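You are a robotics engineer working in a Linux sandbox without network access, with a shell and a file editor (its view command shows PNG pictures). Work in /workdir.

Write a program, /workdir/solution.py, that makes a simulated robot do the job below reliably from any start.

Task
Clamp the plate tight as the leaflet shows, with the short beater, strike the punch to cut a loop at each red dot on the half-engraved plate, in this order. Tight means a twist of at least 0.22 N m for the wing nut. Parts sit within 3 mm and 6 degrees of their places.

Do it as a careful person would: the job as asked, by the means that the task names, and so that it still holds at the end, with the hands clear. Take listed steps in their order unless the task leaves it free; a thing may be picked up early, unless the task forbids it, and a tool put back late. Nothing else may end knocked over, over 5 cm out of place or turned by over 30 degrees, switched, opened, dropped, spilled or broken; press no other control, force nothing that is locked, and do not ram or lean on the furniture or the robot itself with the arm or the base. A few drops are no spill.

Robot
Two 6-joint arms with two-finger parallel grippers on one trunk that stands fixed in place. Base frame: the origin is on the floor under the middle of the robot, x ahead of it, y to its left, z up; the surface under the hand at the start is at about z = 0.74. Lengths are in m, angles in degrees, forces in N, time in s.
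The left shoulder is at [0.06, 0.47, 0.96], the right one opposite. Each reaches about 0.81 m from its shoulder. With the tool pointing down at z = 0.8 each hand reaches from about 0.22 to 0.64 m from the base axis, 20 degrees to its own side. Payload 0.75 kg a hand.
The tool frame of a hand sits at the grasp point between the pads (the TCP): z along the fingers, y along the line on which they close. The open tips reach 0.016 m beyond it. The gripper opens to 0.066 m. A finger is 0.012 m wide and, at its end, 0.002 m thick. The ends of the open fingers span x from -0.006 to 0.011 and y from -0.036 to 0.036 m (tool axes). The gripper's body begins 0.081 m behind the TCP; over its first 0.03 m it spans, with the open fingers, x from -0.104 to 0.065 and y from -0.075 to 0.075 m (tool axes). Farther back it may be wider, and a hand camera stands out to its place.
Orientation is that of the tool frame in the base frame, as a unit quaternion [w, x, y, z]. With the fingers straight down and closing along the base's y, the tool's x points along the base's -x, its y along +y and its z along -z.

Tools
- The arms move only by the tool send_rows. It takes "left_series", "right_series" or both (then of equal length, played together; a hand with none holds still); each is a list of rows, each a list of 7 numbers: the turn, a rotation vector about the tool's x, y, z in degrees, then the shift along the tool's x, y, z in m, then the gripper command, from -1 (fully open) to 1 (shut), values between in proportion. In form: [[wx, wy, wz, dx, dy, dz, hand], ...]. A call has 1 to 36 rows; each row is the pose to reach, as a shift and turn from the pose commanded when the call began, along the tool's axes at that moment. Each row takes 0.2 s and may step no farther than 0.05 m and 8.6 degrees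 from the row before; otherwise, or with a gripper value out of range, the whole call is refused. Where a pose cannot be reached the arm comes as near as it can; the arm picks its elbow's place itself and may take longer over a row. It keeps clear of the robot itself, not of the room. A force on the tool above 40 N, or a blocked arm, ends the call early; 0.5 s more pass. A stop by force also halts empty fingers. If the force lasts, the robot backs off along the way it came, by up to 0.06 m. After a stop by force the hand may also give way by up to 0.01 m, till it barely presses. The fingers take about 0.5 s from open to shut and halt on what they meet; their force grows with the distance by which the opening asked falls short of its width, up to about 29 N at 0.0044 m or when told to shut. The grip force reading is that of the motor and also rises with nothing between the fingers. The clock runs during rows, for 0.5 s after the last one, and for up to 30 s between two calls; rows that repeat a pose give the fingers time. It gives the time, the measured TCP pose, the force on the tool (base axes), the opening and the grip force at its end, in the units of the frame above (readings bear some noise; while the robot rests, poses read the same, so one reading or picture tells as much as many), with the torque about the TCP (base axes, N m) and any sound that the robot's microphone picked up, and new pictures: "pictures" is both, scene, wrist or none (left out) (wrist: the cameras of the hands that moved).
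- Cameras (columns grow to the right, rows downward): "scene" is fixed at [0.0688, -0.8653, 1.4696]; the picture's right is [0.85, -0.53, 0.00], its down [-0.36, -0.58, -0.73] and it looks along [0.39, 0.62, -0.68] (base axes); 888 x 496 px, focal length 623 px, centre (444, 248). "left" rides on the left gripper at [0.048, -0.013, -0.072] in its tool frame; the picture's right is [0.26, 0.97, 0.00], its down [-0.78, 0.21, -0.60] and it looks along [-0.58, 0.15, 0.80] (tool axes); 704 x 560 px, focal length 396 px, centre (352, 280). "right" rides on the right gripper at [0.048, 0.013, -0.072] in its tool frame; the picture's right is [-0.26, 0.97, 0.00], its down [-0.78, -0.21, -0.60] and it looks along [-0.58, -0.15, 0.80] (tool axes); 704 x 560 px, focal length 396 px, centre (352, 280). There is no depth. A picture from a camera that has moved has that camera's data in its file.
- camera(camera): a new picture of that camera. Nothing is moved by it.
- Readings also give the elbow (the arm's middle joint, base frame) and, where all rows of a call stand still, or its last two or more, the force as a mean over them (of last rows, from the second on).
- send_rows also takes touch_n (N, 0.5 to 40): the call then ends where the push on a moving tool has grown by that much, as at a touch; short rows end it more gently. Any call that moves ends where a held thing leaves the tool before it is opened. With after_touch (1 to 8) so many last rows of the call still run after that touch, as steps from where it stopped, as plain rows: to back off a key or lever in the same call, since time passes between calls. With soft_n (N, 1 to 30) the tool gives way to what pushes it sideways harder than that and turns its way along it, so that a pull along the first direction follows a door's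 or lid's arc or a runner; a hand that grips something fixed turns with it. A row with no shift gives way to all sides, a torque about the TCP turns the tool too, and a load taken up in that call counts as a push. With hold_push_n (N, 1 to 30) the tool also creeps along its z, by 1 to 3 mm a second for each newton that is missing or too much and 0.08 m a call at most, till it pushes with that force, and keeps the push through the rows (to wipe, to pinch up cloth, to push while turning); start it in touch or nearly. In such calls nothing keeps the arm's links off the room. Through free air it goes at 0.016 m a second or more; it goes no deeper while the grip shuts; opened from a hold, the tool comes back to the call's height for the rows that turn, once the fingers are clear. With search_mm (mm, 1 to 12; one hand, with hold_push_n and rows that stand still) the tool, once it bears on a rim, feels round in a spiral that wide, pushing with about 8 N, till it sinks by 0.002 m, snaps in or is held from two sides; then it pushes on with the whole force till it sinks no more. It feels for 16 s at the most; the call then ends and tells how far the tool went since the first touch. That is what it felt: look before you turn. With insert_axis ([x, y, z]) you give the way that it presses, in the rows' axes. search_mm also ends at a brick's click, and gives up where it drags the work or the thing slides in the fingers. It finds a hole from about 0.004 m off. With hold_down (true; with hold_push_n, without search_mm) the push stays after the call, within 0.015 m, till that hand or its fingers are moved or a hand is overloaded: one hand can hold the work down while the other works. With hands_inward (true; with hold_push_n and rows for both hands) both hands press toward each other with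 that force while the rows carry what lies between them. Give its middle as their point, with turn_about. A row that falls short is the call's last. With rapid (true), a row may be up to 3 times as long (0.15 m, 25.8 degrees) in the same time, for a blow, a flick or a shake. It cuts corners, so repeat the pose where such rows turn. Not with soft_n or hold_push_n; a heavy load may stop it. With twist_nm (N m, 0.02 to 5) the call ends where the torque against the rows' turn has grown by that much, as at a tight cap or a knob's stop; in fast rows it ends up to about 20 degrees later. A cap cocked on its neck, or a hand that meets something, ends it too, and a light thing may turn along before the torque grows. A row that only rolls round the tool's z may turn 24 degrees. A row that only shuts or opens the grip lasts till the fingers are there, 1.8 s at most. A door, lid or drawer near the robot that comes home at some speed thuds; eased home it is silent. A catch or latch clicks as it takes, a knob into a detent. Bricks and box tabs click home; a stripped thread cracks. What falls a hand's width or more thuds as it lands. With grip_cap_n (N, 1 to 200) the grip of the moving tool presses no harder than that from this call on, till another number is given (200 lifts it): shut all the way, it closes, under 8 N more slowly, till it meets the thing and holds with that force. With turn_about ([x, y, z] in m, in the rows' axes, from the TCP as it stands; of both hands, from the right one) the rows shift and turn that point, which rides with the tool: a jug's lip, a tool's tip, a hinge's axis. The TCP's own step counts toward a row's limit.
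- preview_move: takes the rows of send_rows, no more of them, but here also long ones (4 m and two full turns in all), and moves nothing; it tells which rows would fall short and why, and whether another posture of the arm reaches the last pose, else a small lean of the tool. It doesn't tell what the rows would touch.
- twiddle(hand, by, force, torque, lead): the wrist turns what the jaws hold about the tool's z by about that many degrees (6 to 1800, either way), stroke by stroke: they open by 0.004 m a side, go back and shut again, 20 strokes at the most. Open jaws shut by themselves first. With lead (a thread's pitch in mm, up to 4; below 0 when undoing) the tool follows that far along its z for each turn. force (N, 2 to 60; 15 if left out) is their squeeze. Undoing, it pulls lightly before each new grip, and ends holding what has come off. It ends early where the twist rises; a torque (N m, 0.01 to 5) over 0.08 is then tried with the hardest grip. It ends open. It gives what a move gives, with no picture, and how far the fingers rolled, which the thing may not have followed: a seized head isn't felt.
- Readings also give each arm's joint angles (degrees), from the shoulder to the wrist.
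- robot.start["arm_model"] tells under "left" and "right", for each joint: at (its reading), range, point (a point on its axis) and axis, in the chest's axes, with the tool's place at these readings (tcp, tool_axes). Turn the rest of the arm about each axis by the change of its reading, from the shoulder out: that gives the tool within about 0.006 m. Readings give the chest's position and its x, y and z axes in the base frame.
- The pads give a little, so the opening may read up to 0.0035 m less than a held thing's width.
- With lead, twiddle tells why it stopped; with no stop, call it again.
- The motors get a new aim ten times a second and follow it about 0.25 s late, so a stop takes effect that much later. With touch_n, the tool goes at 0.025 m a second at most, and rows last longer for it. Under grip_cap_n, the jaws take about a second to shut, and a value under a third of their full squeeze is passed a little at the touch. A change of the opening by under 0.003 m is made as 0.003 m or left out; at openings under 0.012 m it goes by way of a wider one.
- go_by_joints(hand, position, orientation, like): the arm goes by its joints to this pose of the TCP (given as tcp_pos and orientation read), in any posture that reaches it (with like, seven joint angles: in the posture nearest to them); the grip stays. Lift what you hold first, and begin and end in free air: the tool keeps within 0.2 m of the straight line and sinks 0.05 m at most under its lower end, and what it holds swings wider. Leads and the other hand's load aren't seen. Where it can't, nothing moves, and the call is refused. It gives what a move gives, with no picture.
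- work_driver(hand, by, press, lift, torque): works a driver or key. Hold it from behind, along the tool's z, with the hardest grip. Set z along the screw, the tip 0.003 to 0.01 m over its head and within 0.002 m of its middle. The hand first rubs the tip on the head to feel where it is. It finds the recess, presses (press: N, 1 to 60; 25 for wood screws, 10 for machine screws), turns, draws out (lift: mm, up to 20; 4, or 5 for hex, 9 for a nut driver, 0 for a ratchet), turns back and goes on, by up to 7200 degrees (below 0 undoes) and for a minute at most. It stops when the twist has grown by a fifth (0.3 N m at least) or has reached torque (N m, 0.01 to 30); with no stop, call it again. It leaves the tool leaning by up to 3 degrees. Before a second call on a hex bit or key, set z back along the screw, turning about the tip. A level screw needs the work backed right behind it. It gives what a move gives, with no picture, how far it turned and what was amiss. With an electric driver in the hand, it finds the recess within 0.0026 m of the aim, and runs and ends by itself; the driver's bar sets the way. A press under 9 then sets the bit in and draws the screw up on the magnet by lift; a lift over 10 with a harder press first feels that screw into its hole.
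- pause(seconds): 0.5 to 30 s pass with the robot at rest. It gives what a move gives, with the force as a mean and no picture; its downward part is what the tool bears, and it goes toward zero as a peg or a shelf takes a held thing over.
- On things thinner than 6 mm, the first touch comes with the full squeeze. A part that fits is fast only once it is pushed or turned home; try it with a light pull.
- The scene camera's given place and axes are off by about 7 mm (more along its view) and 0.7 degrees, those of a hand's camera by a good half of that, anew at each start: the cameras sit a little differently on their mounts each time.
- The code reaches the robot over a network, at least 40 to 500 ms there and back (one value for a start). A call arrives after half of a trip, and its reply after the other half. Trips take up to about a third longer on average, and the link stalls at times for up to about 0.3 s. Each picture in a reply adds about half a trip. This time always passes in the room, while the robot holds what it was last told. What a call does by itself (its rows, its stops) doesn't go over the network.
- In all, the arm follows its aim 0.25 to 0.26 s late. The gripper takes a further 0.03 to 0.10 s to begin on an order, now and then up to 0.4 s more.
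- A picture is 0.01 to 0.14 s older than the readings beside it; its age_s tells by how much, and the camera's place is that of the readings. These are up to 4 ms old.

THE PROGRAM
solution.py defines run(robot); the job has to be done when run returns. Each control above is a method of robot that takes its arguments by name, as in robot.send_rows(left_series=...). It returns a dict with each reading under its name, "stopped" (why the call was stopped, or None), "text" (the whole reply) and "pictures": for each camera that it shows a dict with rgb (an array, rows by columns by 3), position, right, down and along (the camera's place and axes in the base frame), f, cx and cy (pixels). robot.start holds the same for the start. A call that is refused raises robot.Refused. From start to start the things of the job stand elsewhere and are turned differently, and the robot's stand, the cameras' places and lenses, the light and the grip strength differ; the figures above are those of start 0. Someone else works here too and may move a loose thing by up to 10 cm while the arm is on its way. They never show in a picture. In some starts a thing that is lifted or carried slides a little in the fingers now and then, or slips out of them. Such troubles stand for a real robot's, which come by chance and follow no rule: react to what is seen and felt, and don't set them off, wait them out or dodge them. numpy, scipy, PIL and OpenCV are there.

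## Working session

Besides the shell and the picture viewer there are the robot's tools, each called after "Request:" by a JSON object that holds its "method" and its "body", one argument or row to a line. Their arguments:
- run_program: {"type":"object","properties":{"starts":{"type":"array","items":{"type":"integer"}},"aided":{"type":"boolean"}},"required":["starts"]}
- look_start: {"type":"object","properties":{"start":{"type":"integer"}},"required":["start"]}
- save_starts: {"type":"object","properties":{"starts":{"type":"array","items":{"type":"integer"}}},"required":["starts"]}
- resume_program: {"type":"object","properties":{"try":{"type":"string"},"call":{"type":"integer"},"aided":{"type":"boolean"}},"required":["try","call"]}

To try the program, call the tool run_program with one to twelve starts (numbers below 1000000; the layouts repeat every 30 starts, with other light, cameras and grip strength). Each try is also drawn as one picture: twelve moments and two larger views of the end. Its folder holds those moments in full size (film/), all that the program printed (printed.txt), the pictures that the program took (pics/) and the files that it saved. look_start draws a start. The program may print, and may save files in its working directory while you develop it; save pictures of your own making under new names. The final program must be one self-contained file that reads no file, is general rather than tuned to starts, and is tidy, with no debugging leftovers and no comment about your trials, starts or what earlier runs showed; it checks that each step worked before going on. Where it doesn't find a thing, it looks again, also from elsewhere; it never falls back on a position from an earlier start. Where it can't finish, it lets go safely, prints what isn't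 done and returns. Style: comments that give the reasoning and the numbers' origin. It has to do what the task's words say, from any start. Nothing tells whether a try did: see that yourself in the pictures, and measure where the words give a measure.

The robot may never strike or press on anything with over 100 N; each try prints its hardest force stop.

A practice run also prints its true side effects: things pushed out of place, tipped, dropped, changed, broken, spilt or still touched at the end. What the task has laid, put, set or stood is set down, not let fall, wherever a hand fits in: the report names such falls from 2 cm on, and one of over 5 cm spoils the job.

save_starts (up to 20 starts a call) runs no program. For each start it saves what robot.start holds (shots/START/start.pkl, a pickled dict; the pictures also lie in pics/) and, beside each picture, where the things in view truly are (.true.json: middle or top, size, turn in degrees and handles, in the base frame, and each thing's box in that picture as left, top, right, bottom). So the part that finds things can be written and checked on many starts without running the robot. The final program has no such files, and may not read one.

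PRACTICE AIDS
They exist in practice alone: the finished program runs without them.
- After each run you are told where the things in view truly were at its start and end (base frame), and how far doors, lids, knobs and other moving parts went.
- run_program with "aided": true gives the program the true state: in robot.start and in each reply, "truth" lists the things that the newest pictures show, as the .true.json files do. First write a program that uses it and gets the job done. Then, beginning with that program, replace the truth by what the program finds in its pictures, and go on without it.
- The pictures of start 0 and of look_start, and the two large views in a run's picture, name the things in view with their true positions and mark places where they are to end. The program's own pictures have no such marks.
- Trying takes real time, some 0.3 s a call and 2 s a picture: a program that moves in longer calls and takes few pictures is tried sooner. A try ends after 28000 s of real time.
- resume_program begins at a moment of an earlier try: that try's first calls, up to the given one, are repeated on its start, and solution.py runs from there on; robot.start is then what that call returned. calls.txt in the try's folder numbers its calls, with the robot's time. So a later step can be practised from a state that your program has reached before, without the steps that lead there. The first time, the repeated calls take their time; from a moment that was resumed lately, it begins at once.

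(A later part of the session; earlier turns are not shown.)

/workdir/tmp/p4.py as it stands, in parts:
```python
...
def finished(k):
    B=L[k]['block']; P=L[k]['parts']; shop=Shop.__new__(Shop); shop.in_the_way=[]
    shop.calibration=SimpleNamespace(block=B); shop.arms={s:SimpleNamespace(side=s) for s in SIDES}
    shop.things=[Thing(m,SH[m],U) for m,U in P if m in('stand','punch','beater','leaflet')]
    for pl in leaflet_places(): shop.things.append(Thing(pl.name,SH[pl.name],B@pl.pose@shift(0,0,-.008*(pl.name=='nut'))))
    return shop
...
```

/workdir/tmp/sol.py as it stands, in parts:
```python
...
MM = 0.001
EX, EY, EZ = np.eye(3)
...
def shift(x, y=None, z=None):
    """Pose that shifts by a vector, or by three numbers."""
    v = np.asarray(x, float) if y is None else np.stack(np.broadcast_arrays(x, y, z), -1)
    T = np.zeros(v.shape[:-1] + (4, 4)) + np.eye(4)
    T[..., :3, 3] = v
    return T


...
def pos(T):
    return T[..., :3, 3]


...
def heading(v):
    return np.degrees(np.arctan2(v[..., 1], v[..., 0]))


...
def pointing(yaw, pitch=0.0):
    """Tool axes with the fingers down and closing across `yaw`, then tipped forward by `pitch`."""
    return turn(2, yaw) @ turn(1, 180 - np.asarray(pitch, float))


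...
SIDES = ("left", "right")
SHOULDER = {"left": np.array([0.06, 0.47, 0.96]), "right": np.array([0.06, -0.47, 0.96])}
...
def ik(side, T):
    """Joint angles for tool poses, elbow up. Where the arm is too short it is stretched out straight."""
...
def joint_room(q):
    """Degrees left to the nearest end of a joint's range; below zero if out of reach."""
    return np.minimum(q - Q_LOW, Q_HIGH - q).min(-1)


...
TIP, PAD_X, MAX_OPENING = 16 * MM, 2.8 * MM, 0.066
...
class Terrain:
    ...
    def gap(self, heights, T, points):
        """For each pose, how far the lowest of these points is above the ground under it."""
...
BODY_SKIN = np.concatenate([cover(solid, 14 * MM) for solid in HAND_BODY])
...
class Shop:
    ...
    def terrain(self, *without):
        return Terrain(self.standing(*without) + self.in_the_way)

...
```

```bash
cd /workdir; cat src/78_build.py src/80_screw.py src/90_run.py src/dev_util.py src/dev_r.py
```

```text
# ----------------------------------------------------------------------------------------------
# Putting the clamp together
# ----------------------------------------------------------------------------------------------

def get_clear(shop, trouble):
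    """After a stop or a slip: lifts the hands that are down at work. Gives the things that are missing."""
    note("trouble:", trouble)
    dbg("TROUBLE", trouble)
    dropped = [trouble.thing] if isinstance(trouble, Moved) else []
    for arm in shop.arms.values():
        with contextlib.suppress(Lost, Stopped):
            arm.send([arm.command] * 3)         # the fingers get time to shut on nothing
        if arm.hold and not arm.hold.firm:
            dropped.append(arm.hold.thing)
            arm.hold.thing.pose = arm.hold.pose
            arm.hold, arm.load = None, 0.0
            dbg("dropped", dropped[-1], arm.look(), pos(dropped[-1].pose), tru(shop, arm, dropped[-1].name))
        if arm.tool[2, 3] < TABLE + 0.2 and arm is not shop.waiting:
            with contextlib.suppress(Lost, Stopped):
                arm.rise(0.04)
    return dropped


def recover(shop, thing, trouble):
    """Gets back to empty hands, and to knowing where a thing is."""
    for attempt in range(3):
        get_clear(shop, trouble)
        try:
            for arm in shop.arms.values():
                if arm.hold:
                    return set_down(arm.hold, arm.hold.origin)
            return shop.find_again(thing)
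        except (Lost, Stopped) as again:
            trouble = again
    raise Failed(f"trouble with a {thing.name}: {trouble}")


def start_station(shop, thing, terrain):
    kind = KINDS[thing.name]
    return Station(kind, thing.pose, terrain, (kind.width, kind.wide))


def fetch(shop, thing):
    """Brings a part that is too far or too cramped for a square grip to an easier spot."""
    move = plan_fetch(KINDS[thing.name], thing.pose, shop.terrain(thing), shop.terrain(), shop.block, shop.rng)
    if move is None:
        return False
    dbg("fetch", thing, move.side, move.cost, pos(move.start), pos(move.end))
    hold = take(shop, thing, move)
    if hold:
        set_down(hold, move.end, move.settle)
    return True


def fetch_early(shop, places):
    """Fetches the parts that the finished clamp would shut off, while the block is still bare."""
    clamp = [(KINDS[place.name].shape, shop.block @ place.pose) for place in places]
    for thing in [t for t in shop.things if t.name in ("post", "strap", "nut")]:
        for attempt in range(3):
            if start_station(shop, thing, Terrain(shop.standing(thing) + clamp)).least < 3:
                break
            try:
                if not fetch(shop, thing):
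                    break
            except (Lost, Stopped) as trouble:
                recover(shop, thing, trouble)


def goal_station(shop, place, thing):
    kind, (poses, slack) = KINDS[place.name], place.choices()
    for aim in (1, 0):                          # parts are put by sight, and may brush a stud if need be
        goal = Station(kind, shop.block @ poses, Terrain(shop.standing(thing), aim), (kind.width, kind.loose), slack)
        if np.isfinite(goal.least):
            return goal
    raise Failed(f"no hand reaches the place of a {place.name}")


def fit_part(shop, place):
    """Brings a part into its place and sees that it sits there."""
    kind = KINDS[place.name]
    spare = [t for t in shop.things if t.name == place.name and not t.placed]
    goal = goal_station(shop, place, spare[0])
    starts = [start_station(shop, t, shop.terrain(t)) for t in spare]
    thing = spare[np.argmin([min(Move(kind, start, goal).cost, start.least + 10) for start in starts])]
    for attempt in range(14):
        try:
            terrain = shop.terrain(thing)
            start = start_station(shop, thing, terrain)
            move = np.isfinite(start.least) and plan_move(kind, start, goal_station(shop, place, thing), terrain, shop.block, shop.rng)
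            if not move:
                if not fetch(shop, thing):
                    raise Failed(f"no hand can take a {thing.name}")
                continue
            dbg("plan", thing, move.side, move.settle is None, move.cost, move.total, move.searched,
                int(angle_between((move.start @ move.grip)[:3, 2], -EZ)), int(angle_between((move.end @ move.grip)[:3, 2], -EZ)))
            hold = take(shop, thing, move)
            if hold and move.settle is not None:
                set_down(hold, move.end, move.settle)
            elif hold:
                end = inv(shop.block) @ move.end
                insert(hold, end, place.entry + place.pose[2, 3] - end[2, 3])
                thing.pose = shift(0, 0, place.pose[2, 3] - end[2, 3]) @ move.end
                if place.met_by(inspect(shop, hold.arm, thing, 0.8 if place.entry else 3)):
                    place.thing, thing.placed = thing, True
                    return
        except (Lost, Stopped) as trouble:
            recover(shop, thing, trouble)
    raise Failed(f"a {place.name} does not stay in its place")


# ----------------------------------------------------------------------------------------------
# Turning the wing nuts. No hand can stand upright over the far stud, so none is turned in a
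# grip: the half-open fingers are set down between the wings and rolled like a fork, which drives
# the nut even from a slant, as a universal joint does.
# ----------------------------------------------------------------------------------------------

FORK_OPENING, FORK_HEIGHT = 27 * MM, 13.5 * MM  # clear of the hub, and well within the wings' span
RUN_DOWN = 2130                                 # degrees from where a nut hangs to where it meets the strap
STIFFNESS = 0.014                               # N m for each degree beyond that, at the most
# Readings of the twist. Up to 0.2 N m of it is friction in the wrist and between fork and wings,
# and a slanted fork passes on 0.8 of the rest or more; so TIGHT leaves the nut 0.28 N m at least.
SNUG, TIGHT = 0.3, 0.55
# Of a stroke's 224 degrees the first 44 take up the slack, so it ends as it began, half a turn on.
STROKE = 112
ROLL = np.array([0, 0, 0, 0, 0, 1.0])


class Fork:
    """Works one nut. `turned` counts the degrees that it may have gone at the most; `borne` is the
    highest twist read on it so far."""

    def __init__(self, shop, nut):
        self.shop, self.nut, self.turned, self.borne = shop, nut, 0.0, 0.0
        self.stud = pos(nut.pose)[:2]
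        terrain, ways = shop.terrain(), []
        for side, slant in itertools.product(SIDES, range(0, 46, 2)):
            self.axes = pointing(heading(pos(nut.pose) - SHOULDER[side]), slant)
            room = joint_room(ik(side, shift(0, 0, [0, 0.04]) @ self.pose(0))).min()
            if room > 2 and terrain.gap(terrain.wide, self.pose(np.arange(-125, 126, 10)), BODY_SKIN).min() > 0:
                ways.append((slant / 25 + np.exp(-room / 8), side, slant, self.axes))
        if not ways:
            raise Failed("no hand reaches a nut to turn it")
        _, side, slant, self.axes = min(ways)
        self.arm = shop.arms[side]
        # So high that the lower finger tip passes 7 mm over the wings.
        self.lift = NUT.corners[:, 2].max() - FORK_HEIGHT + FORK_OPENING / 2 * np.sin(np.radians(slant)) + 7 * MM
        dbg("fork", side, slant)

    @property
    def foot(self):
        return self.shop.block[2, 3] + np.interp(self.turned, [0, RUN_DOWN], [NUT_LOOSE, STRAP_TOP]) * MM

    def pose(self, roll):
        return shift(*self.stud, self.foot + FORK_HEIGHT) @ self.axes @ turn(2, roll) @ shift(0, 0, -TIP)

    def miss(self):
        return pos((self.arm.tool - self.pose(0)) @ shift(TIP * EZ))

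    def roll_to(self, roll, **options):
        goal = self.arm.aim + ROLL * (roll - self.arm.aim[5])
        for _ in range(4):
            # The robot takes a nut that both fingers press on for a held thing, and stops as they part.
            with contextlib.suppress(Lost):
                return self.arm.ease([goal], 0.055, hold=0, **options)

    def sight(self):
        """Sees where the nut is for this arm and how its wings stand; gives its height over the strap."""
        shop, arm, nut = self.shop, self.arm, self.nut
        terrain, others = shop.terrain(), shop.solids(nut.middle, nut)
        guess = shift(*pos(nut.pose)[:2], self.foot) @ turn(2, heading(nut.pose[:3, 0]))
        arm.open_to(MAX_OPENING)
        for roll in (0, -60, 60):
            shop.travel(arm, lookout(shop, arm, nut, self.pose(roll), terrain), terrain)
            view = arm.look()
            fit = max((fit_shape([view], NUT, guess @ turn(2, a), freedom([2.5] * 3, [1, 1, 15]),
                                 (22, 14, 8, 5, 3, 3), others) for a in range(0, 180, 30)), key=lambda fit: fit.match)
            dbg("see", nut, view, fit, pos(inv(shop.block) @ fit.pose) * 1e3, heading(fit.pose[:3, 0]))
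            if fit.match > 0.5:
                self.stud = pos(fit.pose)[:2]
                nut.pose = shift(pos(guess)) @ turn(2, heading(fit.pose[:3, 0]))
                return fit.pose[2, 3] - shop.block[2, 3] - STRAP_TOP * MM
        raise Failed("a nut is not seen on its stud")

    def enter(self):
        """Comes down midway between the wings."""
        arm, rolls = self.arm, np.arange(-125, 55, 3.0)
        self.sight()
        roll = rolls[np.argmin(abs(self.pose(rolls)[:, :3, 1] @ self.nut.pose[:3, 0]))]
        arm.open_to(FORK_OPENING)
        self.shop.travel(arm, arm.dipped(ik(arm.side, self.pose(roll)), -self.lift), margin=0)
        arm.descend(arm.line_up(self.pose(roll), self.lift, TIP * EZ, MM), speed=0.008)
        self.down, self.level = arm.aim * (1 - ROLL), self.foot

    def swing_back(self):
        """Lifts out, rolls back and comes down again, as much lower as the nut has gone."""
        arm = self.arm
        if -arm.twist > SNUG / 2:
            self.roll_to(STROKE - 15)
        down = arm.dipped(self.down, self.level - self.foot)
        ups = [arm.dipped(down, -k * self.lift) for k in (0, 0.3, 0.65, 1, 1)]
        arm.ease([q + ROLL * (STROKE - 15) for q in ups] + [q - ROLL * STROKE for q in ups[::-1]], 0.055)

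    def stroke(self, twist):
        """Rolls to the stroke's end, or till the reading has reached `twist`; tells whether it has."""
        arm, start = self.arm, self.arm.aim[5]
        if self.turned + STROKE - start < RUN_DOWN:
            self.roll_to(STROKE, twist_nm=TIGHT)
        log = []
        while arm.aim[5] < STROKE - 1 and -arm.twist < twist:
            # A nut that already bears a twist gives that at once when the slack is taken up.
            step = (twist - max(abs(arm.twist), self.borne)) / STIFFNESS
            self.roll_to(min(arm.aim[5] + max(step, 6), STROKE))
            self.borne = max(self.borne, -arm.twist)
            log.append(-arm.twist)
        self.turned += max(arm.q[5] - start - (2 * STROKE - 180), 0)
        dbg("stroke", int(self.turned), int(start), int(arm.q[5]), self.miss() * 1e3, np.array(log))
        return -arm.twist >= twist

    def leave(self):
        self.roll_to(self.arm.q[5] - 20)
        with contextlib.suppress(Lost):
            self.arm.rise(self.lift + 0.01)

    def tighten(self, twist):
        """Turns the nut till it lies on the strap and takes this twist."""
        inside = False
        for _ in range(30):
            try:
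                if not inside:
                    self.enter()
                # Fingers that stay high have come down on a wing.
                inside = self.miss()[2] < 8 * MM
                if not inside:
                    dbg("high", self.miss() * 1e3)
                    self.arm.rise(self.lift)
                elif not self.stroke(twist):
                    self.swing_back()
                else:
                    self.leave()
                    inside = False
                    # Seen from close by, a nut looks up to 2.5 mm higher than it is.
                    if self.turned > RUN_DOWN - 200 and self.sight() < 4 * MM:
                        return
            except (Stopped, Lost) as trouble:
                note("trouble:", trouble)
                dbg("TROUBLE", trouble)
                self.leave()
                inside = False
        raise Failed("a nut does not get tight")


def tighten_clamp(shop, nuts):
    """All nuts are run down before any is tightened, so that the plate is not tipped."""
    forks = [Fork(shop, nut) for nut in nuts]
    for fork in forks[:-1]:
        fork.tighten(SNUG)
    for fork in forks[::-1]:
        fork.tighten(TIGHT)


# ----------------------------------------------------------------------------------------------
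# The job
# ----------------------------------------------------------------------------------------------

def let_go(shop, chasing):
    """Puts back whatever the hands hold, and takes them out of the way."""
    with contextlib.suppress(Failed):
        shop.end_waiting()
    for arm in shop.arms.values():
        with contextlib.suppress(Failed):
            if arm.hold:
                if arm.hold.thing.name == "punch":
                    chasing.return_punch()
                else:
                    set_down(arm.hold, arm.hold.origin)
        with contextlib.suppress(Failed):
            shop.park(arm)


def run(robot):
    shop, places, chasing = Shop(robot), leaflet_places(), None
    to_do = ["put the clamp together", "tighten the wing nuts", "cut the loops and put the tools back"]
    try:
        shop.survey()
        fetch_early(shop, places)
        for place in places:
            fit_part(shop, place)
        to_do.pop(0)
        tighten_clamp(shop, [place.thing for place in places if place.name == "nut"])
        to_do.pop(0)
        chasing = Chasing(shop)
        chasing.finish()
        to_do.pop(0)
    except (Failed, robot.Refused) as trouble:
        dbg("GIVE UP", trouble)
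        note("giving up:", trouble)
    let_go(shop, chasing)
    note("not done: " + "; ".join(to_do) if to_do else "done")


import pickle
np.set_printoptions(linewidth=200, suppress=True, precision=2)
def draw(view, things, scale=1, crop=None, size=None):
    """things: list of (shape, T). returns BGR image"""
    im = np.clip(view.image, 0, 255).astype(np.uint8)[:, :, ::-1].copy()
    o = np.zeros(2)
    if crop is not None:
        c = view.project(np.asarray(crop[0], float)[None])[0]; w = int(crop[1] * view.f / np.linalg.norm(crop[0] - pos(view.camera)))
        o = np.clip(np.round(c - w), -5000, 5000); M = np.float32([[1, 0, -o[0]], [0, 1, -o[1]]]); im = cv2.warpAffine(im, M, (2 * w, 2 * w))
        scale = (size or 400) / (2 * w)
    im = cv2.resize(im, None, fx=scale, fy=scale, interpolation=cv2.INTER_CUBIC if scale > 1 else cv2.INTER_AREA)
    for shape, T in things:
        P, n, c = outline(view, shape, T, 4.0)
        if not len(P): continue
        W = apply(T, P); hid = view.hidden(W)
        for uv, h in zip(view.project(W), hid):
            x = ((uv - o + .5) * scale - .5) * 16
            if abs(x).max() < 1e6: cv2.circle(im, (int(x[0]), int(x[1])), 14, (0, 0, 255) if h else (0, 255, 0), -1, cv2.LINE_AA, 4)
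    return im
def mont(ims, cols, scale=1.0):
    ims = [cv2.resize(i, None, fx=scale, fy=scale, interpolation=cv2.INTER_AREA) for i in ims]
    h = max(i.shape[0] for i in ims); w = max(i.shape[1] for i in ims); rows = (len(ims) + cols - 1) // cols
    M = np.zeros((rows * h, cols * w, 3), np.uint8)
    for k, i in enumerate(ims): M[k // cols * h:k // cols * h + i.shape[0], k % cols * w:k % cols * w + i.shape[1]] = i
    return M
class FakeArm:
    pass
def pack(v):
    return dict(side=v.arm.side, motors=v.motors, opening=v.opening, rgb=v.rgb, f=v.f, c=v.centre, offsets=v.arm.offsets.copy(), mount=v.arm.mount.copy())
def unpack(d, cal=None):
    a = FakeArm(); a.side, a.motors, a.opening = d['side'], d['motors'], d['opening']
    a.offsets, a.mount = (d['offsets'], d['mount']) if cal is None else cal[d['side']]
    return View(a, dict(rgb=d['rgb'], f=d['f'], cx=d['c'][0] + .5, cy=d['c'][1] + .5))
_vinit = View.__init__
def _init(self, arm, picture):
    _vinit(self, arm, picture); self.rgb = picture['rgb']
View.__init__ = _init
NAMES={'round anvil':('anvil',ANVIL),'leather ring':('ring',RING),'half-engraved plate':('plate',PLATE),'heel post':('post',POST),'clamp strap':('strap',STRAP),'wing nut':('nut',NUT),'short beater':('beater',BEATER),'teal punch':('punch',PUNCH),'punch stand':('stand',STAND),'leaflet':('leaflet',LEAFLET)}
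def truth_pose(t):
    n,sh=NAMES[t['name']]
    return n,sh,shift(t['centre'])@turn(2,t['yaw']+(90 if n in('plate','leaflet') else 0))@turn(0,t['tilt'] if n!='punch' else 0)@shift(-sh.middle)
DBG={'n':0,'calls':0}
class Counting:
    def __init__(s,r): s.r=r
    def __getattr__(s,n):
        a=getattr(s.r,n)
        if n in('send_rows','go_by_joints','camera','pause','twiddle','preview_move'):
            def f(**k):
                DBG['calls']+=1; r=a(**k); DBG['t']=r.get('time_s',0) if isinstance(r,dict) else 0
                for l in r.get('text','').split('\n'):
                    if 'sound' in l.lower() or 'hear' in l.lower(): LOG('SOUND '+l)
                return r
            return f
        return a
def dbg(tag,*a):
    out=[tag]; view=None; th=None; things=[]
    for x in a:
        if isinstance(x,View): view=x
        elif isinstance(x,Thing): th=x; out.append(x.name)
        elif isinstance(x,tuple) and isinstance(x[-1],Fit): out.append('m%.2f/%d'%(x[1].match,x[1].count)); things.append((x[0],x[1].pose))
        elif isinstance(x,Fit):
            out.append('m%.2f/%d'%(x.match,x.count)); things.append((BLOCK if things or th is None else th.shape,x.pose))
            if len(things)==1 and th is not None and tag=='take': out.append(str(((pos(x.pose)-pos(th.pose))*1e3).round(1)))
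        elif isinstance(x,float): out.append('%.4g'%x)
        else: out.append(str(x))
    if view is not None:
        DBG['n']+=1; out.append('#%d'%DBG['n']); cv2.imwrite('d%03d.jpg'%DBG['n'],draw(view,things),[1,88])
    LOG(' '.join(out))
def LOG(s):
    with open('log.txt','a') as f: f.write('[%d %.0fs] %s\n'%(DBG['calls'],DBG.get('t',0),s))
def save_state(shop,name):
    rs=[(a,a.robot) for a in shop.arms.values()]
    for a,r in rs: a.robot=None
    import io
    pickle.dump((shop_state(shop),dict(DBG)),open('state_%s.pkl'%name,'wb'))
    for a,r in rs: a.robot=r
    LOG('STATE %s at call %d'%(name,DBG['calls']))
def shop_state(shop):
    arms={s:{k:v for k,v in a.__dict__.items() if k not in('view','reply','robot','hold')} for s,a in shop.arms.items()}
    for s,a in shop.arms.items(): arms[s]['held']=a.hold and (shop.things.index(a.hold.thing),a.hold.grip)
    c=shop.calibration
    return dict(arms=arms,views={s:pack(a.view) for s,a in shop.arms.items()},cal={k:v for k,v in c.__dict__.items() if k!='arms'},things=[(t.name,t.pose,t.placed) for t in shop.things])
SHAPES={n:s for n,s in NAMES.values()}
def load_state(robot,path):
    st,d=pickle.load(open(path,'rb')); DBG.update(d); shop=Shop.__new__(Shop); shop.arms={}
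    for s,v in st['arms'].items():
        a=Arm.__new__(Arm); a.__dict__.update(v); a.robot=robot; a.hold=None; a.view=unpack(st['views'][s]); a.view.arm=a; shop.arms[s]=a
    shop.calibration=Calibration(shop.arms); shop.calibration.__dict__.update(st['cal']); shop.rng=np.random.default_rng(0); shop.things=[]; shop.in_the_way=[]; shop.waiting=None
    for n,T,p in st['things']:
        t=Thing(n,SHAPES[n],T); t.placed=p; shop.things.append(t)
    for a in shop.arms.values():
        if getattr(a,'held',None): t=shop.things[a.held[0]]; a.hold=Hold(shop,a,t,KINDS[t.name],a.held[1])
    return shop
def dev_places(shop):
    places=leaflet_places()
    for p in places:
        for t in shop.things:
            if t.name==p.name and t.placed and np.linalg.norm(pos(shop.block@p.pose)-pos(t.pose))<.02: p.thing=t
    return places
def tru(shop,a,name,near=None):
    out=[]
    for t in a.reply.get('truth',[]):
        if NAMES.get(t['name'],[0])[0]==name and (near is None or np.linalg.norm(t['centre']-near)<.04):
            out.append('%s y%s t%s'%((apply(inv(shop.block),np.array([t['centre']]))[0]*1e3).round(1),t['yaw'],t['tilt']))
    return ' '.join(out)

import traceback
_run,_fit,_tight,_fe,_let=run,fit_part,tighten_clamp,fetch_early,let_go
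def fetch_early(shop,p): save_state(shop,'cal'); _fe(shop,p); save_state(shop,'fetched')
def fit_part(shop,p):
    _fit(shop,p); save_state(shop,'p%d'%(sum(t.placed for t in shop.things)-1))
def tighten_clamp(shop,n): _tight(shop,n); save_state(shop,'tight')
def let_go(shop,c):
    save_state(shop,'last')
    if c and not c.uncut and not any(a.hold for a in shop.arms.values()):
        L=shop.arms['left']; L.open_to(MAX_OPENING); dbg('end',*shop.peek(L,c.dots[1],.2))
    _let(shop,c)
def run(robot):
    try: _run(Counting(robot))
    except Exception: LOG(traceback.format_exc()); raise
```

```bash
cd /workdir; cat src/85_strike.py; cat log.sh; cat tmp/rv.py tmp/m.py
```

```text
# ----------------------------------------------------------------------------------------------
# Striking the punch. One hand holds it from the side, well under its head. The other holds the
# beater at its balance and strikes with the thick end; between blows it stands aside, and its
# camera tells where the tip is and what has become of the dot.
# ----------------------------------------------------------------------------------------------

KINDS["punch"] = Kind("punch", PUNCH, 0.1, 11.6,
                      [(pinch((0, 0, z), 0, p, 6), abs(p - 74) / 15 + (z - 60) / 15)
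                       for p in (68, 74, 80) for z in (60, 66, 72)], ROUND, play=((4, 0.5, 0.8), (1, 3, 1)))
KINDS["punch"].wide = 45 * MM                   # its head and its lean in the stand must pass too
KINDS["beater"] = Kind("beater", BEATER, 0.3, 46,
                       [(pinch((x, 0, 19), yaw, p, 4), steep(p) + abs(x - 16) / 12)
                        for p in PITCHES[:-3] for x in (10, 16, 22) for yaw in (0, 180)], np.eye(4),
                       play=((8, 2, 2), (1, 6, 1)))
KINDS["beater"].held_shape = BEATER.plain(2.5)
PUNCH_IN_GLARE = PUNCH.plain(1.2)
PUNCH_LENGTH = PUNCH.corners[:, 2].max()
FACE = turn(1, 90) @ shift(-125 * MM, 0, -21 * MM)      # the beater as it stands on its thick end
SWING = 0.16                                    # height from which it strikes


def plan_strikes(shop, punch, beater, dots, holding=None):
    """The moves that take punch and beater, unless `holding` has taken the punch already.
    Each ends at the turn in which the tool is held over the dots."""
    holder = holding.side if holding else shop.nearest_arm(punch.middle).side
    striker = SIDES[holder == SIDES[0]]
    starts = {thing: start_station(shop, thing, shop.terrain(thing)) for thing in (punch, beater)}
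    skin = np.concatenate([cover(solid, 8 * MM) for solid in BEATER.solids])

    def moves(thing, side, costs):
        """From the costs at the dots, by grip and turn: the moves, the cheapest first."""
        kind, start, k = KINDS[thing.name], starts[thing], SIDES.index(side)
        costs = costs + (start.costs[k] + kind.grip_costs)[:, None]
        for grip, spin in zip(*np.unravel_index(np.argsort(costs, None), costs.shape)):
            yield SimpleNamespace(kind=kind, side=side, grip=kind.grips[grip], cost=costs[grip, spin],
                                  start=start.poses[start.choice[k, grip]], end=ROUND[spin])

    def striking(holding, dot):
        """What each grip and turn of the beater costs with the other hand holding the punch on a dot."""
        q = ik(holder, shift(dot) @ holding.end @ holding.grip)
        terrain = Terrain(shop.standing(punch, beater) + arm_shapes(holder, q, holding.kind.width))
        kind, heads = KINDS["beater"], shift(dot + PUNCH_LENGTH * EZ) @ ROUND @ FACE
        costs = pose_costs(striker, heads @ kind.grips[:, None], terrain, (kind.width,), SWING)
        # The beater itself has to pass that hand too, the more widely the better.
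        for aside, cost in ((0, np.inf), (5, 1), (10, 0.4)):
            swayed = (shift(circle(aside * MM, 0, n=6))[:, None] @ heads).reshape(-1, 4, 4)
            costs += np.where(terrain.gap(terrain.wide, swayed, skin).reshape(6, -1).min(0) < 2 * MM, cost, 0)
        return costs

    kind = KINDS["punch"]
    tools = shift(dots)[:, None, None] @ ROUND @ kind.grips[:, None]
    costs = pose_costs(holder, tools, shop.terrain(punch, beater), (kind.width,), 0.07).max(0)
    best, best_cost = None, np.inf
    for first in [holding] if holding else itertools.islice(moves(punch, holder, costs), 12):
        if first.cost < best_cost - 0.5:
            second = next(moves(beater, striker, np.max([striking(first, dot) for dot in dots], 0)))
            if first.cost + second.cost < best_cost:
                best, best_cost = (first, second), first.cost + second.cost
    if best is None:
        raise Failed("the hands do not reach the dots with punch and beater")
    return best


def pale_lines(view, dot, others):
    """Square millimetres of thin pale lines within 16 mm of a dot. Fresh cuts are bluer than brass."""
    chart = Chart(dot[:2] - 0.02, dot[:2] + 0.02, dot[2], MM / 3)
    F, seen = chart.lay(view)
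    seen &= ~view.hidden(chart.points.reshape(-1, 3), others, 0).reshape(seen.shape)
    blue = np.where(seen, F @ np.array([1, -1 / 3, -2 / 3]), 9).astype(np.float32)
    lines = (cv2.morphologyEx(blue, cv2.MORPH_TOPHAT, disc(5)) > 0.3) & seen
    return (lines & (np.linalg.norm(chart.points - dot, axis=-1) < 16 * MM)).sum() / 9


def sight_stand(shop, arm, tool=None):
    """Sees where the punch's stand is now, from near a tool pose or else from above; gives the views."""
    stand, = shop.named("stand")
    for attempt in range(3):
        if tool is None:
            views = shop.peek(arm, stand.middle + 0.06 * EZ, 0.15, -60, 10)
        else:
            shop.travel(arm, lookout(shop, arm, stand, shift(pos(stand.pose)) @ tool, shop.terrain()))
            views = [arm.look()]
        fit = refit(shop, views, stand)
        dbg("stand", stand, *views, fit, (pos(fit.pose) - pos(stand.pose)) * 1e3)
        if fit.match > 0.45:
            stand.pose = fit.pose
            return views
        shop.find_again(stand)
    raise Failed("the punch's stand is not seen clearly")


class Chasing:
    """Both hands at work on the clamped plate."""

    def __init__(self, shop):
        self.shop = shop
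        self.plate, self.stand = shop.named("plate")[0], shop.named("stand")[0]
        self.tools = shop.named("punch")[0], shop.named("beater")[0]
        self.dots = apply(self.plate.pose, DOTS)
        self.uncut = list(range(len(DOTS)))
        self.blank = np.full(len(DOTS), np.inf)  # how much pale line each dot had before the blows
        self.holding = self.striking = None     # the plans for punch and beater
        self.homes = {}                         # where each was first taken, till it is back
        self.post = None                        # the posture in which the striking arm stands aside
        self.bias = np.zeros(3)                 # where the holding arm must aim, less where the dot is

    @property
    def punch(self):
        return self.holding and self.shop.arms[self.holding.side].hold

    @property
    def beater(self):
        return self.striking and self.shop.arms[self.striking.side].hold

    def take_punch(self):
        shop, punch = self.shop, self.tools[0]
        for attempt in range(4):
            if self.punch:
                return self.homes.setdefault("punch", self.punch.origin)
            views = []
            if shop.in_stand(punch):
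                # A second view from the side tells how far away the slim punch is.
                views = sight_stand(shop, shop.nearest_arm(self.stand.middle))
                punch.pose = self.stand.pose @ shift(PUNCH_IN_STAND * EZ)
            self.holding = plan_strikes(shop, *self.tools, self.dots)[0]
            with contextlib.suppress(Moved):
                take(shop, punch, self.holding, 0.05, views)
        raise Failed("the punch could not be taken")

    def take_beater(self):
        shop, beater = self.shop, self.tools[1]
        for attempt in range(4):
            if self.beater:
                return self.homes.setdefault("beater", self.beater.origin)
            self.striking = plan_strikes(shop, *self.tools, self.dots, self.holding)[1]
            take(shop, beater, self.striking)
        raise Failed("the beater could not be taken")

    def mind_punch(self, *poses):
        """Makes the holding arm an obstacle for the other, as it is and with the punch at these poses."""
        hold, arm = self.punch, self.punch.arm
        self.shop.waiting, self.shop.in_the_way = arm, []
        for q in [arm.q] + [ik(arm.side, T @ hold.grip) for T in poses]:
            self.shop.in_the_way += arm_shapes(arm.side, q, arm.opening) + [(PUNCH, fk(arm.side, q) @ inv(hold.grip))]

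    def screens(self):
        """What may hide the punch or the plate from the striking hand's camera."""
        return self.shop.solids(self.plate.middle, self.plate) + [
            (solid, T) for shape, T in self.shop.in_the_way if shape is not PUNCH for solid in shape.solids]

    def aside(self, dot):
        """A posture of the striking arm from which its camera sees the tip on a dot, past the beater."""
        shop, hold, n = self.shop, self.beater, 12000
        arm, terrain = hold.arm, shop.terrain()
        # Random turns of the hand, each with the dot at a random place in the upper part of the picture.
        yaw, lean, pitch, u, v, distance = shop.rng.uniform((-70, -35, -90, -0.75, -0.55, 0.13),
                                                            (70, 35, 90, 0.75, 0.1, 0.26), (n, 6)).T
        axes = turn(2, yaw) @ self.striking.end @ FACE @ self.striking.grip @ turn(0, lean) @ turn(1, pitch)
        sight = arm.mount @ shift(distance[:, None] * unit(np.c_[u, v, np.ones(n)]))
        tools = shift(dot - pos(axes @ sight)) @ axes
        marks = dot + np.r_[circle(20, 3, n=8), circle(7, 20, n=6), circle(7, 40, n=6), circle(7, 60, n=6)] * MM
        view, seen = imagined(arm, np.eye(4), arm.opening), apply(inv(tools), marks).reshape(-1, 3)
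        clear = view.inside(view.project(seen), 20) & ~view.hidden(seen, [(s, inv(hold.grip)) for s in BEATER.solids], 3 * MM)
        clear, eyes = clear.reshape(n, -1), pos(tools @ arm.mount)
        # Seen from straight above, the plate mirrors the ceiling lights.
        q = ik(arm.side, tools)
        far = abs(q - ik(arm.side, shift(dot + PUNCH_LENGTH * EZ) @ self.striking.end @ FACE @ hold.grip)).max(1)
        scores = (3 * clear.mean(1) - 5 * distance - abs(angle_between(eyes - dot, EZ) - 50) / 25
                  - np.where(joint_room(q) < 3, np.inf, 0) - (far / 90) ** 2)
        others, skin = self.screens(), hand_skin(arm, arm.opening)
        best, best_score = None, -np.inf
        for k in np.argsort(-scores):
            if scores[k] <= best_score:
                break
            if terrain.gap(terrain.wide, tools[k:k + 1], skin)[0] > 0.015:
                hidden = imagined(arm, tools[k], arm.opening).hidden(marks, others, 3 * MM)
                score = scores[k] - 3 * (hidden & clear[k]).mean() - 2 * (hidden | ~clear[k])[:8].mean()
                if score > best_score:
                    best, best_score = q[k], score
        if best is None:
            raise Failed("there is no view of the punch's tip")
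        dbg("aside", best_score, best)
        return best

    def watch(self, k):
        """A picture from aside, with the place of dot k as it shows there and what may hide things."""
        hold = self.beater
        if abs(hold.arm.q - self.post).max() > 3:
            self.shop.travel(hold.arm, self.post)
        view = hold.arm.look()
        held = hold.measure(view)
        others = self.screens() + [(solid, hold.pose) for solid in BEATER.solids]
        fit = fit_shape([view], PLATE, self.plate.pose, freedom([2, 2, 1], [0.4] * 3), (10, 7, 5, 3, 3), others)
        dbg("watch", view, (BEATER, held), (PLATE, fit), (pos(fit.pose) - pos(self.plate.pose)) * 1e3,
            untwist(self.striking.grip @ inv(hold.grip)) * ([1e3] * 3 + [57.3] * 3))
        return view, apply(fit.pose, DOTS)[k] if fit.match > 0.4 else self.dots[k], others

    def stand_punch(self, k):
        """Stands the punch on dot k."""
        hold, arm = self.punch, self.punch.arm
        view = arm.look()
        dbg("punch", view, (PUNCH, hold.measure(view)), untwist(self.holding.grip @ inv(hold.grip)) * ([1e3] * 3 + [57.3] * 3))
        for attempt in range(10):
            goal = shift(self.dots[k] + self.bias) @ self.holding.end
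            arm.descend(hold.line_up(goal, 10 * MM), 3 * MM)
            # The tip is on the plate when the hand no longer follows the shoulder's command.
            for _ in range(4):
                before = hold.above(goal)
                arm.ease([arm.dipped(arm.aim, 3 * MM)], 0.003)
                dbg("lower", before * 1e3, hold.above(goal) * 1e3)
                if before - hold.above(goal) < 1.3 * MM:
                    break
            self.mind_punch()
            view, dot, others = self.watch(k)
            guess = shift(dot - self.dots[k] - self.bias) @ hold.pose
            guess[2, 3] = dot[2]
            fit = fit_shape([view], PUNCH_IN_GLARE, guess, freedom([4, 4, 0.2], [1, 1, 0.01]), (14, 9, 6, 4, 3, 3), others)
            miss = (pos(fit.pose) - dot) * [1, 1, 0]
            dbg("tip", view, (PUNCH, fit), miss * 1e3, angle_between(fit.pose[:3, 2], EZ), (pos(hold.pose) - pos(goal)) * 1e3, arm.force, self.bias * 1e3, tru(self.shop, self.beater.arm, 'punch'))
            if fit.match > 0.45:
                self.bias = pos(hold.pose) - self.dots[k] - miss
                if np.linalg.norm(miss) < (1.3 + 0.15 * attempt) * MM:
                    self.blank[k] = min(self.blank[k], pale_lines(view, dot, others))
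                    return
            arm.rise(10 * MM, 0.006)
        raise Failed("the punch does not come to stand on its dot")

    def blow(self, beyond):
        """One blow, by the shoulder alone. The arm trails its command by a quarter of a second, so the
        command goes some way beyond the punch's head for the beater to be at speed when it gets there."""
        hold, arm = self.beater, self.beater.arm
        head = shift(pos(self.punch.pose @ shift(PUNCH_LENGTH * EZ)) - self.bias) @ self.striking.end @ FACE
        touch = posture(arm.side, head @ hold.grip, arm.q)
        top = arm.dipped(touch, -SWING)
        self.shop.travel(arm, top)
        depths = [beyond - 0.138, beyond, beyond, beyond - 0.07, -0.06]     # 0.138 is nearly a rapid row's limit
        try:
            arm.drive(top, [arm.dipped(touch, depth) for depth in depths], 0.15, rapid=True)
        except Stopped as trouble:              # the blow has landed all the same
            dbg("STOP", trouble)
            arm.follow([top], 0.03)

    def cut(self, k):
        """Strikes, harder each time, till a loop shows round dot k."""
        goal = shift(self.dots[k] + self.bias) @ self.holding.end
        self.mind_punch(goal, shift(0.02 * EZ) @ goal)
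        self.post = self.aside(self.dots[k])
        self.shop.travel(self.beater.arm, self.post)
        for beyond in (0.058, 0.068, 0.078, 0.078):
            self.stand_punch(k)
            self.blow(beyond)
            lines = pale_lines(*self.watch(k))
            dbg("blow", k, beyond, self.blank[k], lines, tru(self.shop, self.beater.arm, 'punch'), tru(self.shop, self.beater.arm, 'plate'))
            # A loop covers 85 to 130 square millimetres, the edge of the one next to it under 20.
            if lines - self.blank[k] > 35:
                self.uncut.remove(k)
            self.punch.arm.rise(0.015, 0.006)
            self.mind_punch()
            if k not in self.uncut:
                return
        raise Failed("the blows cut no loop")

    def return_punch(self):
        """Stands the punch in its stand, turned as it was."""
        shop, hold, arm = self.shop, self.punch, self.punch.arm
        shop.end_waiting()
        upright = shift(PUNCH_IN_STAND * EZ) @ turn(2, heading(self.homes["punch"][:3, 0]))
        sight_stand(shop, arm, upright @ hold.grip)
        seat = shift(pos(self.stand.pose)) @ upright
        depth = STAND.corners[:, 2].max() - PUNCH_IN_STAND
        hold.carry(shift((depth + 0.015) * EZ) @ seat)
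        hold.measure(arm.look())
        arm.descend(hold.line_up(shift(depth * EZ) @ seat, 0.01, MM))
        arm.follow(arm.line(arm.tool, shift(1.5 * MM * EZ) @ seat @ hold.grip, 0.005), 0.004)
        dbg("in stand", (pos(hold.pose) - pos(seat)) * 1e3, arm.force)
        hold.release(0.002)
        arm.set_grip(hold.kind.wide)
        arm.follow(arm.line(arm.tool, arm.tool @ shift(0, 0, -0.035)), 0.01)

    def work(self):
        """Goes on from wherever the work stands."""
        if self.uncut:
            self.take_punch()
            self.punch.carry(shift(self.dots[self.uncut[0]] + 0.03 * EZ) @ self.holding.end)
            self.mind_punch()
            self.take_beater()
            while self.uncut:
                self.cut(self.uncut[0])
        if "beater" in self.homes:
            self.take_beater()
            set_down(self.beater, self.homes["beater"])
            del self.homes["beater"]
        if "punch" in self.homes:
            self.take_punch()
            self.return_punch()
            del self.homes["punch"]

    def finish(self):
        for attempt in range(8):
            try:
                return self.work()
            except (Lost, Stopped) as trouble:
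                missing = get_clear(self.shop, trouble)
                self.shop.end_waiting()
                for thing in missing:
                    self.shop.find_again(thing)
        raise Failed("punch and beater keep slipping or catching")
#!/bin/bash
# log.sh RUN [START] : condensed log
d=$(ls -d /workdir/runs/${1}_start${2:-*} | tail -1); cat $d/log.txt | sed 's/np.float64//g; s/  */ /g; s/\[ /[/g' | cut -c1-${W:-160}
from sol import *
import glob,json,sys,os
def run_dir(r): 
    r=str(r); return glob.glob('/workdir/runs/%03d_start'%int(r.split(':')[0])+(r.split(':')[1] if ':' in r else '*'))[0]
def state(r,name): return load_state(None,run_dir(r)+'/state_%s.pkl'%name)
def pics(r): return sorted(f[:-5] for f in glob.glob(run_dir(r)+'/pics/*.json') if 'scene' not in f and 'true' not in f)
def pic_view(shop,f,opening=.066):
    j=json.load(open(f+'.json')); side=f.split('_')[-1]; a=shop.arms[side]
    C=shift(j['position']); C[:3,:3]=Rotation.from_matrix(np.array([j[k] for k in('right','down','along')]).T).as_matrix()
    a.motors=ik(side,C@inv(a.nominal_mount)); a.opening=opening; j['rgb']=cv2.imread(f+'.png')[:,:,::-1]
    return View(a,j)
import sys,cv2,glob,numpy as np
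# m.py run cols scale names...
r=glob.glob('/workdir/runs/%03d_*'%int(sys.argv[1].split(':')[0])+(sys.argv[1].split(':')[1] if ':' in sys.argv[1] else ''))[0]; cols=int(sys.argv[2]); sc=float(sys.argv[3])
ims=[cv2.imread(r+'/d%03d.jpg'%int(n) if n.isdigit() else r+'/'+n) for n in sys.argv[4:]]
ims=[cv2.resize(i,None,fx=sc,fy=sc,interpolation=cv2.INTER_AREA) for i in ims]
h=max(i.shape[0] for i in ims); w=max(i.shape[1] for i in ims); M=np.zeros(((len(ims)+cols-1)//cols*h,cols*w,3),np.uint8)
for k,i in enumerate(ims): M[k//cols*h:k//cols*h+i.shape[0],k%cols*w:k%cols*w+i.shape[1]]=i
cv2.imwrite('/workdir/tmp/a.png',M)
```

```bash
cd /workdir; cat tmp/p4.py | head -30; cat src/dev_t.py | head -30; grep -n "STATE p11" runs/044_start98/log.txt; cat runs/050_start98/log.txt | head -8 | cut -c1-200
```

```text
from sol import *
import sys,time
L=pickle.load(open('layouts.pkl','rb'))
SH={n:s for n,s in NAMES.values()}
def finished(k):
    B=L[k]['block']; P=L[k]['parts']; shop=Shop.__new__(Shop); shop.in_the_way=[]
    shop.calibration=SimpleNamespace(block=B); shop.arms={s:SimpleNamespace(side=s) for s in SIDES}
    shop.things=[Thing(m,SH[m],U) for m,U in P if m in('stand','punch','beater','leaflet')]
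    for pl in leaflet_places(): shop.things.append(Thing(pl.name,SH[pl.name],B@pl.pose@shift(0,0,-.008*(pl.name=='nut'))))
    return shop
if __name__=='__main__':
  for k in map(int,sys.argv[1:]):
    shop=finished(k); B=shop.block; t0=time.time()
    g=lambda n:[t for t in shop.things if t.name==n][0]
    dots=apply(B,np.array([[*polar(52,a),21] for a in DOT_ANGLES])*MM)
    try: a,b=plan_strikes(shop,g('punch'),g('beater'),dots)
    except Failed as e: print(k,e); continue
    Ta=shift(dots[1])@a.end@a.grip; Tb=shift(dots[1]+PUNCH_LENGTH*EZ)@b.end@FACE@b.grip
    print(k,'%.1fs'%(time.time()-t0),a.side[0],'c%.1f'%a.cost,'t%d y%d z%d'%(angle_between(Ta[:3,2],-EZ),heading(Ta[:3,2]),a.grip[2,3]*1e3),ik(a.side,Ta).astype(int),ik(a.side,a.start@a.grip).astype(int),'| c%.1f t%d y%d'%(b.cost,angle_between(Tb[:3,2],-EZ),heading(b.end[:3,0])),ik(b.side,Tb).astype(int),'f%d'%[Fork(shop,t) for t in shop.things if t.name=='nut'][0].lift.__mul__(1e3))

KNUCKLE = np.array([PAD_X, 0, TIP - 6 * MM])
CRANK_RADIUS, CRANK_HEIGHT = 22 * MM, 71 * MM
WRIST_GIVE = np.array([0,0,0,.5,.5,0])
class Crank:
    def __init__(self, shop, nut):
        self.shop, self.nut = shop, nut
        self.centre = np.r_[pos(nut.pose)[:2], shop.block[2, 3] + CRANK_HEIGHT]
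        terrain, ways = shop.terrain(), []
        for side, slant in itertools.product(SIDES, range(0, 52, 2)):
            self.axes = pointing(heading(self.centre - SHOULDER[side]), slant)
            room = joint_room(ik(side, shift(0, 0, [0, 0.04]) @ self.pose())).min()
            if room > 2 and terrain.gap(terrain.wide, shift(circle(20,0,n=8)*MM)@self.pose(), BODY_SKIN).min() > 0:
                ways.append((slant / 25 + 1.5*np.exp(-room / 10), side, slant, self.axes))
        _, side, slant, self.axes = min(ways)
        self.arm = shop.arms[side]
        dbg("crank", side, slant, ik(side,self.pose()))
    def pose(self): return shift(self.centre) @ self.axes @ shift(-KNUCKLE)
    def spot(self,a): return np.r_[polar(CRANK_RADIUS,a),0]
    @property
    def where(self): return apply(self.arm.tool,KNUCKLE[None])[0]-self.centre
    def levers(self):
        J=jacobian(self.arm.side,self.arm.q)
        return J[:3]+np.cross(J[3:].T,self.arm.tool[:3,:3]@KNUCKLE).T
    def sight(self):
        shop, arm, nut = self.shop, self.arm, self.nut
        terrain, others = shop.terrain(), shop.solids(nut.middle, nut)
        arm.open_to(MAX_OPENING)
        shop.travel(arm, lookout(shop, arm, nut, self.pose(), terrain), terrain)
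        view = arm.look()
298:[582 1109s] STATE p11 at call 582
[582 1109s] crank left 0 [-40.81  39.55  70.34   0.    70.11  -0.  ]
[585 1123s] see nut m0.92/93 [-53.94  93.1   60.27] -59.51  #80
[589 1129s] in 200 th -157.9 r 22.6 z 1.4 e [ 0.16  1.26  0.62 -0.03  0.15  0.13] F 1.2 0.9 read -4.9 -2.4 2.3 M -0.10
[590 1130s] c 180 th -178.7 r 22.6 z 0.5 e [ 0.17  1.29  0.04  0.15 -0.14  0.14] F 0.2 -2.0 read 4.9 5.4 0.7 M 0.15
[591 1131s] c 160 th 162.9 r 22.6 z 0.5 e [ 0.18  1.29 -0.06  0.3  -0.01  0.13] F 2.7 -1.4 read 2.2 2.9 0.7 M 0.06
[592 1132s] c 140 th 142.2 r 23.4 z 1.3 e [ 0.17  1.3  -0.05  0.3  -0.4   0.16] F 2.5 -4.2 read -0.2 -0.9 0.7 M -0.00
[593 1133s] c 120 th 122.5 r 20.8 z 1.4 e [ 0.18  1.29 -0.14  0.33  0.28  0.07] F 2.7 3.3 read -0.6 4.3 -0.9 M 0.02
[594 1134s] c 100 th 109.1 r 20.0 z 1.0 e [ 0.41  1.28 -0.33  0.51  0.19  0.04] F 4.0 3.9 read -1.4 6.3 -1.4 M 0.05
```

```bash
cd /workdir/tmp; cat > g1.py <<'E'
from p4 import *
# for each layout & nut: least slant at each yaw of the hand (closing axis level), either camera side
for k in range(30):
    shop=finished(k); B=shop.block; ter=shop.terrain()
    nut=[t for t in shop.things if t.name=='nut'][0]; P=pos(nut.pose)+17*MM*EZ
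    out=[]
    for side in SIDES:
        h=heading(P-SHOULDER[side]); D=np.linalg.norm((P-SHOULDER[side])[:2])
        row=[]
        for yaw in (-50,-45,-40,-30,0,30,40,45,50):
            s=np.arange(0,80,1.); T=shift(P)@pointing(h+yaw,s)@shift(-PAD_X,0,-10*MM)
            ok=(joint_room(ik(side,T))>1)&(joint_room(ik(side,shift(0,0,.01)@T))>0)
            cl=ter.gap(ter.wide,T,BODY_SKIN)>0.002
            row.append('%2d-%2d'%(s[ok&cl].min(),s[ok&cl].max()) if (ok&cl).any() else '  x  ')
        out.append((D,side[0]+' %.3f '%D+' '.join(row)))
    print(k,min(out)[1])
E
python3 g1.py
```

```text
Traceback (most recent call last):
  File "/workdir/tmp/g1.py", line 4, in <module>
    shop=finished(k); B=shop.block; ter=shop.terrain()
                                        ~~~~~~~~~~~~^^
  File "/workdir/tmp/sol.py", line 1475, in terrain
    return Terrain(self.standing(*without) + self.in_the_way)
                   ~~~~~~~~~~~~~^^^^^^^^^^
  File "/workdir/tmp/sol.py", line 1464, in standing
    without += tuple(arm.hold.thing for arm in self.arms.values() if arm.hold)
               ~~~~~^^^^^^^^^^^^^^^^^^^^^^^^^^^^^^^^^^^^^^^^^^^^^^^^^^^^^^^^^^
  File "/workdir/tmp/sol.py", line 1464, in <genexpr>
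    without += tuple(arm.hold.thing for arm in self.arms.values() if arm.hold)
                                                                     ^^^^^^^^
AttributeError: 'types.SimpleNamespace' object has no attribute 'hold'
```

```bash
cd /workdir/tmp; sed -i 's/SimpleNamespace(side=s)/SimpleNamespace(side=s,hold=None)/' p4.py; python3 g1.py
```

```text
0 r 0.644 22-78 20-78 19-78 16-78 14-44 16-77 19-79 20-79 22-79
1 r 0.686 49-72 40-78 36-78 30-78 26-48 30-79 36-79 40-79 49-72
2 r 0.655 28-78 25-78 23-78 20-78 17-45 20-70 23-79 25-79 28-79
3 r 0.660 30-76 27-78 25-78 22-78 19-45 22-67 25-79 27-79 30-79
4 r 0.622 12-76 11-78 11-78  9-78  8-42  9-67 11-79 11-79 12-79
5 r 0.625 14-76 13-78 12-78 10-78  9-42 10-67 12-79 13-79 14-79
6 r 0.685 48-73 40-78 35-78 30-78 26-48 30-68 35-79 40-79 48-73
7 r 0.683 45-76 38-78 34-78 29-78 25-47 29-79 34-79 38-79 45-76
8 l 0.701   x   52-74 43-79 36-68 30-49 36-78 43-78 52-74   x  
9 r 0.680 43-77 37-78 33-78 28-78 24-47 28-79 33-79 37-79 43-77
10 r 0.684 47-74 39-78 34-78 30-78 25-48 30-79 34-79 39-79 47-74
11 r 0.678 41-78 35-78 32-78 28-78 24-47 28-68 32-79 35-79 41-79
12 r 0.616 10-76  9-78  8-78  8-78  7-41  8-67  8-79  9-79 10-79
13 l 0.660 31-79 27-79 25-79 22-79 19-45 22-78 25-78 27-78 31-78
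14 r 0.719   x     x   62-68 44-78 36-52 44-77 62-68   x     x  
15 l 0.704   x   56-70 46-79 37-69 31-50 37-78 46-78 56-70   x  
16 r 0.684 46-75 39-78 34-78 30-78 25-48 30-68 34-79 39-79 46-75
17 r 0.612  8-78  8-78  7-78  6-78  6-41  6-68  7-79  8-79  8-79
18 r 0.686 49-72 40-78 36-78 30-78 26-48 30-79 36-79 40-79 49-72
19 r 0.688 51-70 41-78 36-78 31-78 26-48 31-68 36-79 41-79 51-70
20 r 0.622 12-76 11-78 11-78  9-78  8-42  9-67 11-79 11-79 12-79
21 r 0.685 48-74 39-78 35-78 30-78 26-48 30-68 35-79 39-79 48-74
22 l 0.661 31-79 28-79 25-79 22-79 19-45 22-78 25-78 28-78 31-78
23 l 0.698   x   49-76 42-79 35-69 29-49 35-78 42-78 49-76   x  
24 l 0.704   x   56-70 46-79 37-68 31-50 37-78 46-78 56-70   x  
25 r 0.682 45-76 38-78 34-78 29-78 25-47 29-79 34-79 38-79 45-76
26 l 0.702   x   53-73 44-79 36-68 30-50 36-78 44-78 53-73   x  
27 l 0.665 33-79 29-79 27-79 23-79 20-46 23-78 27-78 29-78 33-78
28 r 0.683 45-76 38-78 34-78 29-78 25-47 29-79 34-79 38-79 45-76
29 r 0.686 49-73 40-78 35-78 30-78 26-48 30-68 35-79 40-79 49-73
```

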